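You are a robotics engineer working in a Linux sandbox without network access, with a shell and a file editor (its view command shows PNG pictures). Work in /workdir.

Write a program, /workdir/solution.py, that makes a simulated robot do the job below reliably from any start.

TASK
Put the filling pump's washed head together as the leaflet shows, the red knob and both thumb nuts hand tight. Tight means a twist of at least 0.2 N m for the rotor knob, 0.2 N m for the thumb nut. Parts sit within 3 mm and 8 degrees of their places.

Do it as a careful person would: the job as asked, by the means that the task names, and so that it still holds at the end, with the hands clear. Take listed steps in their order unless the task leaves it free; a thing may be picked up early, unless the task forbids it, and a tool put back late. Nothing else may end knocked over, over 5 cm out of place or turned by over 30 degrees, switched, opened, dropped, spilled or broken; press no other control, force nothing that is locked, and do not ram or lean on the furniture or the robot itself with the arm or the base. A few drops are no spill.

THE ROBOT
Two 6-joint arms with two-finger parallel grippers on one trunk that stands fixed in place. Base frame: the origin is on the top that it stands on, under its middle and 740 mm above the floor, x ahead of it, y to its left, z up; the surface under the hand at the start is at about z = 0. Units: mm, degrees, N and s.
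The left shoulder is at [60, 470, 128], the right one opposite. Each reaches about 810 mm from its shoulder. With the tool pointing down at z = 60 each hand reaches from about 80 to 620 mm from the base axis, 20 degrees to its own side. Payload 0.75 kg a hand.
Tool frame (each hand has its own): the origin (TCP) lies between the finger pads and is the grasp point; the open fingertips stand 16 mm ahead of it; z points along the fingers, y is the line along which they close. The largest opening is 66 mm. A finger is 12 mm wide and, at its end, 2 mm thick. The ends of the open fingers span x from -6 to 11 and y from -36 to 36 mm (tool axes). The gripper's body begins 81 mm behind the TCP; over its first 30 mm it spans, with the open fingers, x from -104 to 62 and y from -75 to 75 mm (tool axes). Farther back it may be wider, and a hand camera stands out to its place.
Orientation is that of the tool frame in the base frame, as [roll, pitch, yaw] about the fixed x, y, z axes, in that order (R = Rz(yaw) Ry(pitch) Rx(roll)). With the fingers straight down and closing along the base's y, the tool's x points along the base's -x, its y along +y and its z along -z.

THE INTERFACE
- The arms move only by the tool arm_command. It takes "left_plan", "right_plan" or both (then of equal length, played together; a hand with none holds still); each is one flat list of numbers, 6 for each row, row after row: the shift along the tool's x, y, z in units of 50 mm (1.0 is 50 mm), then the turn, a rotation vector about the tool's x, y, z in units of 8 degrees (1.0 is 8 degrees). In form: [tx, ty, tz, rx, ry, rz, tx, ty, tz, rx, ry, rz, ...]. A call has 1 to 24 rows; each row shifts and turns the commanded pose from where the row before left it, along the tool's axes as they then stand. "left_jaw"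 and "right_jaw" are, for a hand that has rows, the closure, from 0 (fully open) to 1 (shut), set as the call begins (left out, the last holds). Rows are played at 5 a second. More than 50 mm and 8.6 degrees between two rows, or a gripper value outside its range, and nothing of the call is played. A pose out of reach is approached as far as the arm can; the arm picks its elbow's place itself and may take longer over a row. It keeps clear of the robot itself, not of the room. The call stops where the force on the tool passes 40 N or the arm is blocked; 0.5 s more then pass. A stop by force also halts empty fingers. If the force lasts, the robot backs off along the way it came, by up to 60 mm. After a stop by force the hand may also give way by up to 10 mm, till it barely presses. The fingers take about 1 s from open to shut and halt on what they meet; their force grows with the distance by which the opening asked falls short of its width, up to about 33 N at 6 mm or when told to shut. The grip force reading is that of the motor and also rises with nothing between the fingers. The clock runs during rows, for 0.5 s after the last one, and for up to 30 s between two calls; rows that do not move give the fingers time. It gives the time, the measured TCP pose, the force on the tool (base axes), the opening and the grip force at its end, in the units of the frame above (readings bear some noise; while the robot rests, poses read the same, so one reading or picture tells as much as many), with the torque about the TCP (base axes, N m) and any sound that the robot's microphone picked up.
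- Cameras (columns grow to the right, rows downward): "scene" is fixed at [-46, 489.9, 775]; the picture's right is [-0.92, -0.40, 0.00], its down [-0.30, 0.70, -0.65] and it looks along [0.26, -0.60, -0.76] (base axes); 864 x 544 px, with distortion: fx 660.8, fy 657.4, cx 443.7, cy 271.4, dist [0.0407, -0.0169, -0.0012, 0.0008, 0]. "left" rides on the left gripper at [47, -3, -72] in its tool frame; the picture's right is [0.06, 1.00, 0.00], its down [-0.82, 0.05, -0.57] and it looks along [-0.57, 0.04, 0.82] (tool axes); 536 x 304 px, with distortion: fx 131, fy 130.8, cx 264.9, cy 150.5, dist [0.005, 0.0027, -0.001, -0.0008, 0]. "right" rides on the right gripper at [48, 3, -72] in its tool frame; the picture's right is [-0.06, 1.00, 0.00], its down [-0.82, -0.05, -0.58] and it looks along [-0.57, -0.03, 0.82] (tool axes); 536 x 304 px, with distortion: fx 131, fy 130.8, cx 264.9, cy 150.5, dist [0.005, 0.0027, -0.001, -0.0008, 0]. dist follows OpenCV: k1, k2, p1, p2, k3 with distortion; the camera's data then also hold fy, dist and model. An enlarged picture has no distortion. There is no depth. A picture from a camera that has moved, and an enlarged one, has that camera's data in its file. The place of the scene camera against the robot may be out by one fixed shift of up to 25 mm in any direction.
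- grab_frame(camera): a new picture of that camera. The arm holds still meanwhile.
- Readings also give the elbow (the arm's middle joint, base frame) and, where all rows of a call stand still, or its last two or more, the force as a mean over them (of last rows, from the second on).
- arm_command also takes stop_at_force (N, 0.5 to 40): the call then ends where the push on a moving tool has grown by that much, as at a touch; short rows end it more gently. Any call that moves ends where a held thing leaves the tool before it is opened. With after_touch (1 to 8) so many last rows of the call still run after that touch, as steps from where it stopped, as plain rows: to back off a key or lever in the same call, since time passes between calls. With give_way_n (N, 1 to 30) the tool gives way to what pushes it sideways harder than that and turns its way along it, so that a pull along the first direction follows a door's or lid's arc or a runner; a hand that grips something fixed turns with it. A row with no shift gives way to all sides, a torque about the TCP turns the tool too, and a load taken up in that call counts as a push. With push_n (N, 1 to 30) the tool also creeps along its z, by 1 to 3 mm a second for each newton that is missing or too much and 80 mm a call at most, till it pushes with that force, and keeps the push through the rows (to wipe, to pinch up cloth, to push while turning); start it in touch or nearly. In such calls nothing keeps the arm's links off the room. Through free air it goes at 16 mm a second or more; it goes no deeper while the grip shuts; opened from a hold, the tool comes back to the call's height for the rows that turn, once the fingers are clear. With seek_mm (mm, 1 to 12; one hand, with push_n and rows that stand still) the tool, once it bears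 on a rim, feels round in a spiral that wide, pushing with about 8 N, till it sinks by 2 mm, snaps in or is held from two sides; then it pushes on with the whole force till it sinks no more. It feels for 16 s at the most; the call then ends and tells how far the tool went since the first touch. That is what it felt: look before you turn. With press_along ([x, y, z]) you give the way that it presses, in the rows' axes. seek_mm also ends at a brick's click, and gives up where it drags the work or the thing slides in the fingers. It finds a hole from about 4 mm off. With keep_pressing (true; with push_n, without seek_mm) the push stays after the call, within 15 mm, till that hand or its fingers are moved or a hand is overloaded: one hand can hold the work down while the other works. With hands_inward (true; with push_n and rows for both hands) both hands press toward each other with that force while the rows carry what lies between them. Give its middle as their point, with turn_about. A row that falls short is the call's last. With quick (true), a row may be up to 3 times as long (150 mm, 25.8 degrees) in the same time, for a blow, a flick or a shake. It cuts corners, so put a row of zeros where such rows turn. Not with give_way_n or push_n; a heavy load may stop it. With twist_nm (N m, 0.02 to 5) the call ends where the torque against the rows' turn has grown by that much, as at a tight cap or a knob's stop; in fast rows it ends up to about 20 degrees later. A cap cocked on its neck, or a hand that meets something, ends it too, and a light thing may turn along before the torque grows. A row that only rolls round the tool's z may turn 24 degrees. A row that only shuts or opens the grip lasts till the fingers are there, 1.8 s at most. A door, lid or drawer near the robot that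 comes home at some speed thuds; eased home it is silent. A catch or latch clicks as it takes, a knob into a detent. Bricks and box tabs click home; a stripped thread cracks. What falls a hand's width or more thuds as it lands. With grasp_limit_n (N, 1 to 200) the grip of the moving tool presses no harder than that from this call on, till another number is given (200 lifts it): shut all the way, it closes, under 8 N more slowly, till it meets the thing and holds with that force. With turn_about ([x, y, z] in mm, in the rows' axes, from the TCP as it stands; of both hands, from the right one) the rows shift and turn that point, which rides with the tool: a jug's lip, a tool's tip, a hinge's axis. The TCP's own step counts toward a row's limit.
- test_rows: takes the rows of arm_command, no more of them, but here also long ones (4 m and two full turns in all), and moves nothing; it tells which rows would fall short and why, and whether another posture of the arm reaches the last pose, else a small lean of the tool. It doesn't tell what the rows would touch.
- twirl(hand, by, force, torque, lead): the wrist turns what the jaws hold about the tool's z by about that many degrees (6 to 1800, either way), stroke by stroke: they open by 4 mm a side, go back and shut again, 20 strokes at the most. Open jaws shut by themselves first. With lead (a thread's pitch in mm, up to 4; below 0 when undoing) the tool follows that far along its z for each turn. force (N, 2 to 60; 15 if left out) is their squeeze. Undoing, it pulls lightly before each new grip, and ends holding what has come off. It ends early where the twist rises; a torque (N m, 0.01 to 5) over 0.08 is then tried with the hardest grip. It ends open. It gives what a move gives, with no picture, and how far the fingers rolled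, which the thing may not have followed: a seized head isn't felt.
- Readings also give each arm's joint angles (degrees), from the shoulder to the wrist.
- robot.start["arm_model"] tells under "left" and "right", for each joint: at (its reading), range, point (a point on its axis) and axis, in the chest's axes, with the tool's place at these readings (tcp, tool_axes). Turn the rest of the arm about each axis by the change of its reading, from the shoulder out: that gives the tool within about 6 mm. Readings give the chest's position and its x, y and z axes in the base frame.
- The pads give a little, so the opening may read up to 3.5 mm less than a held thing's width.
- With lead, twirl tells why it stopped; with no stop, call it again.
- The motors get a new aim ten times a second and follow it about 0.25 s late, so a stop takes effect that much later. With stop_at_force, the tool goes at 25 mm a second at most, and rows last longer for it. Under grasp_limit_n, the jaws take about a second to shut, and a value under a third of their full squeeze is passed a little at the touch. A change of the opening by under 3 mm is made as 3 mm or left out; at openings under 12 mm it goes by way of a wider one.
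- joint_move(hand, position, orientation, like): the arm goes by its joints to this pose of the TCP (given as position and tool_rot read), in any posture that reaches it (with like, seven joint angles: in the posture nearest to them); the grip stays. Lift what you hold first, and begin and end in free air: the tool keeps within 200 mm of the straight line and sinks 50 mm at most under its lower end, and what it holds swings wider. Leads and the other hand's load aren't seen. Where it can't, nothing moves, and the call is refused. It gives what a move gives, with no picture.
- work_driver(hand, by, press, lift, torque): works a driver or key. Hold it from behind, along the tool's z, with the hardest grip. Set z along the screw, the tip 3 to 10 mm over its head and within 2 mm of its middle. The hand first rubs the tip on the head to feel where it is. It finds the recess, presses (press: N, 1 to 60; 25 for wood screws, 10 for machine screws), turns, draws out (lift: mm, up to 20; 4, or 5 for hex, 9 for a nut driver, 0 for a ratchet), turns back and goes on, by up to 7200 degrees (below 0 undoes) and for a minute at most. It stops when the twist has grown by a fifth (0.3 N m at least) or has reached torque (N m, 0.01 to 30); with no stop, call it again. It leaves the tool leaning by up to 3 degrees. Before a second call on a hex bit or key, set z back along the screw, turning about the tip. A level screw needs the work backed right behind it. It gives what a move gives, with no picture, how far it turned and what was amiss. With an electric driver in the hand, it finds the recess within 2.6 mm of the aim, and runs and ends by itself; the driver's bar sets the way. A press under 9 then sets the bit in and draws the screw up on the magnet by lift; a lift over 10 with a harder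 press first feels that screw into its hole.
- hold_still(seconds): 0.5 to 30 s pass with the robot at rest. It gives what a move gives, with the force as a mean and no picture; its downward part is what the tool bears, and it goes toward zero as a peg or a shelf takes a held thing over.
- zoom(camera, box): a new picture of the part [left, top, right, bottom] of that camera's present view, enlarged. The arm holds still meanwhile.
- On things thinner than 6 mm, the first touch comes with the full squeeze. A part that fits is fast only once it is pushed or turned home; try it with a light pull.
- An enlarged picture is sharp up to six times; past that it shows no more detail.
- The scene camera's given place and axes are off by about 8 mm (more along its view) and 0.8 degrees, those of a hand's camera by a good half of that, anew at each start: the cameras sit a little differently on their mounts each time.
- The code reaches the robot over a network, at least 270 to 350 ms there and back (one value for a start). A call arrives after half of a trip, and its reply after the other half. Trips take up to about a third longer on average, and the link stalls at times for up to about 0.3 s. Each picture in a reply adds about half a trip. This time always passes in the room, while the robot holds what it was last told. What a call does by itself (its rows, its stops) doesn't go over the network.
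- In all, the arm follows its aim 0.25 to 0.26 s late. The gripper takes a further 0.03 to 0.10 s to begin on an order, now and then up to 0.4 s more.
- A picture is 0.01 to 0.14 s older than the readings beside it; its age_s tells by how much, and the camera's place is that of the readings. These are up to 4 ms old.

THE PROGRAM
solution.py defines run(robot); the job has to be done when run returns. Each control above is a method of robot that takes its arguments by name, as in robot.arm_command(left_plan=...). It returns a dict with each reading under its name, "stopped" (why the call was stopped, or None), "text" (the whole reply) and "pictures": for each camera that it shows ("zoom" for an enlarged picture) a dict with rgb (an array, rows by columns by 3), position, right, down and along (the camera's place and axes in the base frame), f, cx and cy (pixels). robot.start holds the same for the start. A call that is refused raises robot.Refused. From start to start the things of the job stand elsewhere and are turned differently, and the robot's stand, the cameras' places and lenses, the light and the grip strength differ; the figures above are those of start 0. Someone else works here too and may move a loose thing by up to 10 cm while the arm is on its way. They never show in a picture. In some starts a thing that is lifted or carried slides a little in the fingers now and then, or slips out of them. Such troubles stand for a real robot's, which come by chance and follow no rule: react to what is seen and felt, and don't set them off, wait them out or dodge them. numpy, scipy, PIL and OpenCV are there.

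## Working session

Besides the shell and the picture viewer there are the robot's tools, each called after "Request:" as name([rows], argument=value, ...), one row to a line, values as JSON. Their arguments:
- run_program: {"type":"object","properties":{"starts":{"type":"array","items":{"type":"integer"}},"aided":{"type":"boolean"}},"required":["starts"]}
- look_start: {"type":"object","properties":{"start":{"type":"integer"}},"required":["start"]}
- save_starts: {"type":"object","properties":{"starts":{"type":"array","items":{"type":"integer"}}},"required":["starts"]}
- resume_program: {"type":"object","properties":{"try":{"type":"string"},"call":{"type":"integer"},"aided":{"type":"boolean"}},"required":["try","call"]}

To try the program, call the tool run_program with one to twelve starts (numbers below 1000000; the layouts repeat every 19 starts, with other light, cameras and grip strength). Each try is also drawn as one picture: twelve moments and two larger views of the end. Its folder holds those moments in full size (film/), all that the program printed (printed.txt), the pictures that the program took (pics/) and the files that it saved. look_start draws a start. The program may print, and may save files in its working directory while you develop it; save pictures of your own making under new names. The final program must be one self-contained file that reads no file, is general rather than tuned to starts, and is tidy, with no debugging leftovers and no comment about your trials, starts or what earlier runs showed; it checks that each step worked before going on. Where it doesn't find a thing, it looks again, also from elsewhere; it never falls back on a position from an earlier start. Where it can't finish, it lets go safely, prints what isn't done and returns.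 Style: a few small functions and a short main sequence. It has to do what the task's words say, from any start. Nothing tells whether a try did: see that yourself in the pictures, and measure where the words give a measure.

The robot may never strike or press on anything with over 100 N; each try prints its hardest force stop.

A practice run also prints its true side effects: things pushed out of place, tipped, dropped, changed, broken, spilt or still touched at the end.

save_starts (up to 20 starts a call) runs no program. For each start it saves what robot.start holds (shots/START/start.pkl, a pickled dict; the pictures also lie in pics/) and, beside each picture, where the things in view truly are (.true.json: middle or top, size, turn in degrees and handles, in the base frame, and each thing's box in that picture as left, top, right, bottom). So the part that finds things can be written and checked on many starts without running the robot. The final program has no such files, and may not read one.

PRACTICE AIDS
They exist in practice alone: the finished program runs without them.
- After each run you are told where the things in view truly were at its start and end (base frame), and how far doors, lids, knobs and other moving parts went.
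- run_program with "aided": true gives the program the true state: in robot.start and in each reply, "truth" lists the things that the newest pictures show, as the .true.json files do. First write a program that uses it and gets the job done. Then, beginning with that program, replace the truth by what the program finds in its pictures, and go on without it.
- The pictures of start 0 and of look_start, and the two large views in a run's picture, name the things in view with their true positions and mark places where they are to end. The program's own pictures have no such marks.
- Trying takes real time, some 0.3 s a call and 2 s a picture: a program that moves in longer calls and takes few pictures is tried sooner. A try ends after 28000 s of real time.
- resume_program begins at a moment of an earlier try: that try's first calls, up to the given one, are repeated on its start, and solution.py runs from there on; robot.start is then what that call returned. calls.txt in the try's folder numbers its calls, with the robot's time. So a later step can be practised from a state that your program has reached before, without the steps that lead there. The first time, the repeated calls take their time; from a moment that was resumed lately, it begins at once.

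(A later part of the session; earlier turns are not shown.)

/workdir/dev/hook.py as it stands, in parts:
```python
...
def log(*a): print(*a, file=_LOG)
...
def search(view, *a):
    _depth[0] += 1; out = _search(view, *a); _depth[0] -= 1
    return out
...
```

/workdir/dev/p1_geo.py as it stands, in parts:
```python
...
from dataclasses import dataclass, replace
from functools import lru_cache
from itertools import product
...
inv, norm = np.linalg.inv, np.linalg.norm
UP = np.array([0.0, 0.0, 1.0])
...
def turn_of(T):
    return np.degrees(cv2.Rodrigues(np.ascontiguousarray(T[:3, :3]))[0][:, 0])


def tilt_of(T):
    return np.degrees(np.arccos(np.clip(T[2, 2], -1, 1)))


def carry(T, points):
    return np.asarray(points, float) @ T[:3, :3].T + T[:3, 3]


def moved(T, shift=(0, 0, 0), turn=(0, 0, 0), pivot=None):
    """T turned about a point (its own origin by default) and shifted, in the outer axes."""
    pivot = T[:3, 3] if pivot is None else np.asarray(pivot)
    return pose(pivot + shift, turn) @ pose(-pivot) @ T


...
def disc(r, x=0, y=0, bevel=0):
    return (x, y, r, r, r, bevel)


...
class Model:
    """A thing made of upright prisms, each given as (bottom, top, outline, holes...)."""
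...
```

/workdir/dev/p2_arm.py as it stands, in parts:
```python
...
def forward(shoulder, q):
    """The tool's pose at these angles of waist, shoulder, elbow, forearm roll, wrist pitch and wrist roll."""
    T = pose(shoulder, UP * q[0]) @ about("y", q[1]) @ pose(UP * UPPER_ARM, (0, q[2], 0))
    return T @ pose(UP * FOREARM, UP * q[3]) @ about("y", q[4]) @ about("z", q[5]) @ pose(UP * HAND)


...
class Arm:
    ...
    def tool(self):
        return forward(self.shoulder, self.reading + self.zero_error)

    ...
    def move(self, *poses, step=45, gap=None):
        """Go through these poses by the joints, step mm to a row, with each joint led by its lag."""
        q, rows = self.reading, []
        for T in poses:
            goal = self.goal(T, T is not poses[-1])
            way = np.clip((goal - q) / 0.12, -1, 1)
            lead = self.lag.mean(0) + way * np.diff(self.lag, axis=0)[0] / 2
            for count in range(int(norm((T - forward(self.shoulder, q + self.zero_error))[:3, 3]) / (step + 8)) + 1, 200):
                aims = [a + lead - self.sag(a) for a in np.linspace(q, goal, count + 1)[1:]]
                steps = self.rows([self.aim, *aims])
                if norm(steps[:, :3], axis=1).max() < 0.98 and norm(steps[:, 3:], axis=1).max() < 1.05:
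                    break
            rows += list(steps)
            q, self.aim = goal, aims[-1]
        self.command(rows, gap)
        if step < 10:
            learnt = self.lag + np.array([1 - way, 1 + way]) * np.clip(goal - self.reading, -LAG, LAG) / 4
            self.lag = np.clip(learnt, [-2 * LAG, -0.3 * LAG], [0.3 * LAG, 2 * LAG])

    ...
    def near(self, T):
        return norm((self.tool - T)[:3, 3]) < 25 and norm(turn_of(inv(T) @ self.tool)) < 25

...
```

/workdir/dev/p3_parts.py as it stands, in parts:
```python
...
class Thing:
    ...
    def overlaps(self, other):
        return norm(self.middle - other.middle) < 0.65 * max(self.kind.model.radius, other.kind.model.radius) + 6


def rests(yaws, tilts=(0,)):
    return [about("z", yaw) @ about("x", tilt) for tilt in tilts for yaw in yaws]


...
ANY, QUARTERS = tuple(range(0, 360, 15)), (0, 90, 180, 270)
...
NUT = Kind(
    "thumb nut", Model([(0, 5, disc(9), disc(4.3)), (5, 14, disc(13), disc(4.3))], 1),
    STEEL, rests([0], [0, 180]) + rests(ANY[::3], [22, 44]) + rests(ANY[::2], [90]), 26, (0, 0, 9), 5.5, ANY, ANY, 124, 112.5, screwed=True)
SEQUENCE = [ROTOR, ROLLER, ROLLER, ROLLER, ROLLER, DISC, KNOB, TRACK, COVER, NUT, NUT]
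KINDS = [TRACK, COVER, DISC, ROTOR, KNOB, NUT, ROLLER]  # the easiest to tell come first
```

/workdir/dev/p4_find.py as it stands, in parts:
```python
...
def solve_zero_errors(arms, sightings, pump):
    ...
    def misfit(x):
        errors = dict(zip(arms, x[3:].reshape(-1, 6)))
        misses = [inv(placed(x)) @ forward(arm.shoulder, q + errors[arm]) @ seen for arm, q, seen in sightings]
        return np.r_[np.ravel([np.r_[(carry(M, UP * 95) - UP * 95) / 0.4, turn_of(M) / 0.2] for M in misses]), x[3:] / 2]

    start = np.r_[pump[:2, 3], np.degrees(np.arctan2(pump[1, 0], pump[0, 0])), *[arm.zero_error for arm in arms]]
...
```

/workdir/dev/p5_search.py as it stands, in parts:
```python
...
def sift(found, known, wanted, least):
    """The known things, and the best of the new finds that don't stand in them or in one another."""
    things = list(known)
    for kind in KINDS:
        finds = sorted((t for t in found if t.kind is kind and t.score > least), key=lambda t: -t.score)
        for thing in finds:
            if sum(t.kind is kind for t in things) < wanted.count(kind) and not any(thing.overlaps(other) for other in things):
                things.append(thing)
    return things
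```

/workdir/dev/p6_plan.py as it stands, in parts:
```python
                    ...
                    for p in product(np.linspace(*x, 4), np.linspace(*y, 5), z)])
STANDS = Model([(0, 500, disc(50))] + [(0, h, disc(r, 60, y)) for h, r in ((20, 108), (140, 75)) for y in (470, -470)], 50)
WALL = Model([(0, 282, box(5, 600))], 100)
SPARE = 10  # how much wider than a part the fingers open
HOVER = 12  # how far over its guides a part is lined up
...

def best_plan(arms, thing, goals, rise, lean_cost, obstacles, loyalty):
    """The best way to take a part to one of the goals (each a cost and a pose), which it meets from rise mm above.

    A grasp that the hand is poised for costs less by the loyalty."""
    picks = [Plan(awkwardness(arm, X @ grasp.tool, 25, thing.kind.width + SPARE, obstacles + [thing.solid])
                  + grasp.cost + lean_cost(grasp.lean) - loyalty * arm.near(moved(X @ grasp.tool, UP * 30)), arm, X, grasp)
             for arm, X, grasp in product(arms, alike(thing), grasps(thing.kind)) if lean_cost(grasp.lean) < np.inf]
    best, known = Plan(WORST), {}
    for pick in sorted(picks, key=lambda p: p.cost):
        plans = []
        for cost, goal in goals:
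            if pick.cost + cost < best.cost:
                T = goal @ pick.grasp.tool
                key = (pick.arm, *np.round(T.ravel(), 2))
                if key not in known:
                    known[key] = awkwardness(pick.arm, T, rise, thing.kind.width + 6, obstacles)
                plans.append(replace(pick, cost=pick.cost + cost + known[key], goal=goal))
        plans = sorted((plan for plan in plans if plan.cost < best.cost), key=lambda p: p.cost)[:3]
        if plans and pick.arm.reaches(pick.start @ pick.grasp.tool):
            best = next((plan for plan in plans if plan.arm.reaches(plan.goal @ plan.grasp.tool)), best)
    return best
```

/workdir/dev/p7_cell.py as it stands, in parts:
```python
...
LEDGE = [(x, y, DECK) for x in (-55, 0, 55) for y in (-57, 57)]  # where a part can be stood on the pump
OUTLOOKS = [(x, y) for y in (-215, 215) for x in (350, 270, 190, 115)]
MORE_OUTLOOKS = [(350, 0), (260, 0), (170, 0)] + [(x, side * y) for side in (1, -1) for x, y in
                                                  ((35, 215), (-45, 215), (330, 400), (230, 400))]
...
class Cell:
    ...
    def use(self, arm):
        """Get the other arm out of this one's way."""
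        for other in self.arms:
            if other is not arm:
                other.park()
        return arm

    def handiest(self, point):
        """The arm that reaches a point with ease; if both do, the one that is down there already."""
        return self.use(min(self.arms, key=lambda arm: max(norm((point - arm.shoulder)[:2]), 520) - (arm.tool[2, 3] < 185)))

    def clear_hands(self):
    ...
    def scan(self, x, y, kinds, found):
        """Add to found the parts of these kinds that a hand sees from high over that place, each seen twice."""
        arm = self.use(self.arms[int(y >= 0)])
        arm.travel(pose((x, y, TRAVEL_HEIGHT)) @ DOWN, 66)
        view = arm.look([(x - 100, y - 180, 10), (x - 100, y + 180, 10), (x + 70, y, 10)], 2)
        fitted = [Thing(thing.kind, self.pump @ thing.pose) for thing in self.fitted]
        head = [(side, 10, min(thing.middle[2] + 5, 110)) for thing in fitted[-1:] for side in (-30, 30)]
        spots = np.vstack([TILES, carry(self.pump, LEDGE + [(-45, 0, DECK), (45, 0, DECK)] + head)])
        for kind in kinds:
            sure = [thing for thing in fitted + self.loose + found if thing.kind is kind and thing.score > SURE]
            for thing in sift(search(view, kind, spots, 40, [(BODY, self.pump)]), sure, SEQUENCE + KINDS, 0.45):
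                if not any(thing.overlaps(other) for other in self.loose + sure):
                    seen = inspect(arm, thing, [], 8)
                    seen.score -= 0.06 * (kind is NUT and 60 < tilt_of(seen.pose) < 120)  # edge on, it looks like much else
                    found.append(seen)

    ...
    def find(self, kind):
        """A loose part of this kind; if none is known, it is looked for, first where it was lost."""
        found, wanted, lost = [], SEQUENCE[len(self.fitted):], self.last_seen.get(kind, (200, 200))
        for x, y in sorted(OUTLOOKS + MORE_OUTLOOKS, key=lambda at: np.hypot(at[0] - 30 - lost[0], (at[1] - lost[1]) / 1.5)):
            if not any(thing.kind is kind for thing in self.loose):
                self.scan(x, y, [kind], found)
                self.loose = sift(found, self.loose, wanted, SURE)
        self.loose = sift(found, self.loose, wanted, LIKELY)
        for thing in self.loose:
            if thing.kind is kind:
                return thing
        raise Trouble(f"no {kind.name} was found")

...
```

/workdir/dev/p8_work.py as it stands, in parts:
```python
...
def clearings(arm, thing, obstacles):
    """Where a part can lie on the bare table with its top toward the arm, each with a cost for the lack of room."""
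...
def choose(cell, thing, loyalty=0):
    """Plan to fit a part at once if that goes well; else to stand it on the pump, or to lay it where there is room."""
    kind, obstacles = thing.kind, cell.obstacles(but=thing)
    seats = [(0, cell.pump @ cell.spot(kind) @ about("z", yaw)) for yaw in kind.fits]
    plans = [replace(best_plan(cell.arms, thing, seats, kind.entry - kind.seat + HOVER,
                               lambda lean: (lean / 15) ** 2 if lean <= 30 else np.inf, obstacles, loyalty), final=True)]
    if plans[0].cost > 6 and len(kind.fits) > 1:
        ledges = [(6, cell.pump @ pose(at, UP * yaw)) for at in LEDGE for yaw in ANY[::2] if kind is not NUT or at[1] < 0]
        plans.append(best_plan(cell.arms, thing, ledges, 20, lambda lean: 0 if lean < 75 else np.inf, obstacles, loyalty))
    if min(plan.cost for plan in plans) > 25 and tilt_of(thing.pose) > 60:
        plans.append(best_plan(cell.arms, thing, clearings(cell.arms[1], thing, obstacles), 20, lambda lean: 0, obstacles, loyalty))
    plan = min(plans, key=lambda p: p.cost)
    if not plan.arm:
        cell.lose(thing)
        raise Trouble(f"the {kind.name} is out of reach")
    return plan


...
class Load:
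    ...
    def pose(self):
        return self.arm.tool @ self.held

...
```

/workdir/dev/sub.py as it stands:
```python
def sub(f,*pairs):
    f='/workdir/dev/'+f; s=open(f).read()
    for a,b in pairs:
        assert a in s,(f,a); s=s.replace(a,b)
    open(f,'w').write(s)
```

```bash
cd /workdir; python3 - <<'EOF'
import re,glob,numpy as np
z=[]
for f in glob.glob('runs/025_start*/log.txt'):
    L=open(f).read().split('\n'); mode=None
    for l in L:
        if l.startswith('  plan'): mode='final' if 'final' in l else 'ledge'
        if l.startswith('  pick'): st=mode
        m=re.search(r'\| \[(.*?)\] F \[(.*?)\] M .* g ([\d.]+) ([\d.]+)',l)
        if m and mode=='ledge' and float(m.group(4))>15:
            p=eval(m.group(1));F=eval(m.group(2)); z.append((F[2],p[2]))
z=np.array(z); print(len(z), np.percentile(z[:,0],[50,90,95,99,100])); print(z[z[:,0]>10].round(0).tolist())
EOF
```

```text
120 [3.8   5.81  6.615 7.624 8.2  ]
[]
```

```bash
cd /workdir; python3 - <<'EOF'
import re,glob,numpy as np
for f in sorted(glob.glob('runs/025_start*/log.txt')+glob.glob('runs/024_start*/log.txt')):
    z=[]
    for l in open(f):
        m=re.search(r'\| \[(.*?)\] F \[(.*?)\] M .* g ([\d.]+) ([\d.]+)',l)
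        if m:
            p=eval(m.group(1));F=eval(m.group(2))
            if p[2]>165: z.append(F[2])
    print(f, len(z), np.percentile(z,[0,50,90,99,100]).round(1))
EOF
```

```text
runs/024_start19/log.txt 32 [-8.2  2.8  4.4  5.   5.1]
runs/024_start20/log.txt 34 [-8.2  2.8  4.9  5.6  5.6]
runs/024_start23/log.txt 31 [-8.3  2.1  4.3  5.   5.2]
runs/024_start24/log.txt 33 [-7.1  3.1  4.5  5.3  5.4]
runs/025_start19/log.txt 88 [-9.1  1.9  4.4  5.4  5.4]
runs/025_start20/log.txt 72 [-10.4   2.6   4.9   5.4   5.5]
runs/025_start23/log.txt 69 [-7.3  2.3  4.4  4.8  4.9]
runs/025_start24/log.txt 88 [-9.2  2.4  4.4  5.1  5.2]
runs/025_start26/log.txt 69 [-8.2  2.6  4.4  5.2  5.7]
runs/025_start28/log.txt 116 [-9.1  2.5  4.7  5.6  6. ]
runs/025_start31/log.txt 203 [-9.6  1.   5.  15.8 18.2]
runs/025_start33/log.txt 110 [-8.7  1.6  4.8 14.8 15.9]
runs/025_start34/log.txt 84 [-6.2  2.   4.   4.5  4.8]
runs/025_start35/log.txt 102 [-7.9  1.9  4.5  5.3  7.3]
```

```bash
cd /workdir/dev; awk 'length > 120 {print FILENAME": "FNR": "length}' p[0-9]_*.py; python3 -m pyflakes main.py 2>&1 | head
```

```text
p2_arm.py: 125: 122
p3_parts.py: 85: 140
p4_find.py: 31: 121
p5_search.py: 51: 127
p6_plan.py: 7: 123
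p6_plan.py: 91: 123
p7_cell.py: 44: 124
p7_cell.py: 96: 124
p7_cell.py: 108: 125
p8_work.py: 17: 121
p8_work.py: 19: 122
p8_work.py: 20: 122
p8_work.py: 22: 132
python3.13: No module named pyflakes
```

```bash
cd /workdir/dev && python3 - <<'EOF'
from sub import sub
sub('p2_arm.py',
 ("""            for count in range(int(norm((T - forward(self.shoulder, q + self.zero_error))[:3, 3]) / (step + 8)) + 1, 200):
""", """            length = norm((T - forward(self.shoulder, q + self.zero_error))[:3, 3])
            for count in range(int(length / (step + 8)) + 1, 200):
"""))
sub('p3_parts.py',
 (""" + rests(ANY[::2], [90]), 26, (0, 0, 9), 5.5, ANY, ANY, 124, 112.5, screwed=True)""",
  """ + rests(ANY[::2], [90]),
    26, (0, 0, 9), 5.5, ANY, ANY, 124, 112.5, screwed=True)"""))
sub('p4_find.py',
 ("""        return np.r_[np.ravel([np.r_[(carry(M, UP * 95) - UP * 95) / 0.4, turn_of(M) / 0.2] for M in misses]), x[3:] / 2]
""", """        weighted = [np.r_[(carry(M, UP * 95) - UP * 95) / 0.4, turn_of(M) / 0.2] for M in misses]
        return np.r_[np.ravel(weighted), x[3:] / 2]
"""))
sub('p5_search.py',
 ("""            if sum(t.kind is kind for t in things) < wanted.count(kind) and not any(thing.overlaps(other) for other in things):
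""", """            if sum(t.kind is kind for t in things) < wanted.count(kind) and not any(map(thing.overlaps, things)):
"""))
sub('p6_plan.py',
 ("""STANDS = Model([(0, 500, disc(50))] + [(0, h, disc(r, 60, y)) for h, r in ((20, 108), (140, 75)) for y in (470, -470)], 50)
""", """STANDS = Model([(0, 500, disc(50))]
               + [(0, height, disc(r, 60, y)) for height, r in ((20, 108), (140, 75)) for y in (470, -470)], 50)
"""),
 ("""                  + grasp.cost + lean_cost(grasp.lean) - loyalty * arm.near(moved(X @ grasp.tool, UP * 30)), arm, X, grasp)
""", """                  + grasp.cost + lean_cost(grasp.lean) - loyalty * arm.near(moved(X @ grasp.tool, UP * 30)),
                  arm, X, grasp)
"""))
sub('p7_cell.py',
 ("""        return self.use(min(self.arms, key=lambda arm: max(norm((point - arm.shoulder)[:2]), 520) - (arm.tool[2, 3] < 185)))
""", """        costs = [max(norm((point - arm.shoulder)[:2]), 520) - (arm.tool[2, 3] < 185) for arm in self.arms]
        return self.use(self.arms[np.argmin(costs)])
"""),
 ("""                    seen.score -= 0.06 * (kind is NUT and 60 < tilt_of(seen.pose) < 120)  # edge on, it looks like much else
""", """                    if kind is NUT and 60 < tilt_of(seen.pose) < 120:  # edge on, it looks like much else
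                        seen.score -= 0.06
"""),
 ("""        for x, y in sorted(OUTLOOKS + MORE_OUTLOOKS, key=lambda at: np.hypot(at[0] - 30 - lost[0], (at[1] - lost[1]) / 1.5)):
""", """        for x, y in sorted(OUTLOOKS + MORE_OUTLOOKS, key=lambda at: norm((np.array(at) - (30, 0) - lost[:2]) / (1, 1.5))):
"""))
sub('p7_cell.py',
 ("""        for x, y in sorted(OUTLOOKS + MORE_OUTLOOKS, key=lambda at: norm((np.array(at) - (30, 0) - lost[:2]) / (1, 1.5))):
""", """        for x, y in sorted(OUTLOOKS + MORE_OUTLOOKS, key=lambda at: norm(((at[0] - 30 - lost[0]) * 1.5, at[1] - lost[1]))):
"""))
sub('p7_cell.py',
 ("""        found, wanted, lost = [], SEQUENCE[len(self.fitted):], self.last_seen.get(kind, (200, 200))
        for x, y in sorted(OUTLOOKS + MORE_OUTLOOKS, key=lambda at: norm(((at[0] - 30 - lost[0]) * 1.5, at[1] - lost[1]))):
""", """        found, wanted = [], SEQUENCE[len(self.fitted):]
        best = np.add(self.last_seen.get(kind, (200, 200))[:2], (30, 0))
        for x, y in sorted(OUTLOOKS + MORE_OUTLOOKS, key=lambda at: norm((at - best) * (1.5, 1))):
"""))
sub('p8_work.py',
 ("""    plans = [replace(best_plan(cell.arms, thing, seats, kind.entry - kind.seat + HOVER,
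                               lambda lean: (lean / 15) ** 2 if lean <= 30 else np.inf, obstacles, loyalty), final=True)]
    if plans[0].cost > 6 and len(kind.fits) > 1:
        ledges = [(6, cell.pump @ pose(at, UP * yaw)) for at in LEDGE for yaw in ANY[::2] if kind is not NUT or at[1] < 0]
        plans.append(best_plan(cell.arms, thing, ledges, 20, lambda lean: 0 if lean < 75 else np.inf, obstacles, loyalty))
    if min(plan.cost for plan in plans) > 25 and tilt_of(thing.pose) > 60:
        plans.append(best_plan(cell.arms, thing, clearings(cell.arms[1], thing, obstacles), 20, lambda lean: 0, obstacles, loyalty))
""", """    take_to = partial(best_plan, cell.arms, thing, obstacles, loyalty)
    plans = [take_to(seats, kind.entry - kind.seat + HOVER, lambda lean: (lean / 15) ** 2 if lean <= 30 else np.inf)]
    plans[0].final = True
    if plans[0].cost > 6 and len(kind.fits) > 1:
        free = [at for at in LEDGE if kind is not NUT or at[1] < 0]
        ledges = [(6, cell.pump @ pose(at, UP * yaw)) for at in free for yaw in ANY[::2]]
        plans.append(take_to(ledges, 20, lambda lean: 0 if lean < 75 else np.inf))
    if min(plan.cost for plan in plans) > 25 and tilt_of(thing.pose) > 60:
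        plans.append(take_to(clearings(cell.arms[1], thing, obstacles), 20, lambda lean: 0))
"""))
sub('p6_plan.py', ("def best_plan(arms, thing, goals, rise, lean_cost, obstacles, loyalty):", "def best_plan(arms, thing, obstacles, loyalty, goals, rise, lean_cost):"))
sub('p1_geo.py', ("from functools import lru_cache", "from functools import lru_cache, partial"))
EOF
./build.sh; awk 'length > 120 {print FILENAME": "FNR": "length}' p[0-9]_*.py; sed -n 100,116p p7_cell.py
python3 - <<'EOF'
import numpy as np
best=np.add((200,200)[:2],(30,0)); print(((350,0)-best)*(1.5,1))
EOF
mkdir -p bak26; cp p[0-9]_*.py hook.py bak26/
```

```text
    def survey(self):
        found = []
        for x, y in OUTLOOKS:
            self.scan(x, y, KINDS, found)
        self.loose = sift(found, [], SEQUENCE, LIKELY)

    def find(self, kind):
        """A loose part of this kind; if none is known, it is looked for, first where it was lost."""
        found, wanted = [], SEQUENCE[len(self.fitted):]
        best = np.add(self.last_seen.get(kind, (200, 200))[:2], (30, 0))
        for x, y in sorted(OUTLOOKS + MORE_OUTLOOKS, key=lambda at: norm((at - best) * (1.5, 1))):
            if not any(thing.kind is kind for thing in self.loose):
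                self.scan(x, y, [kind], found)
                self.loose = sift(found, self.loose, wanted, SURE)
        self.loose = sift(found, self.loose, wanted, LIKELY)
        for thing in self.loose:
[ 180. -200.]
```

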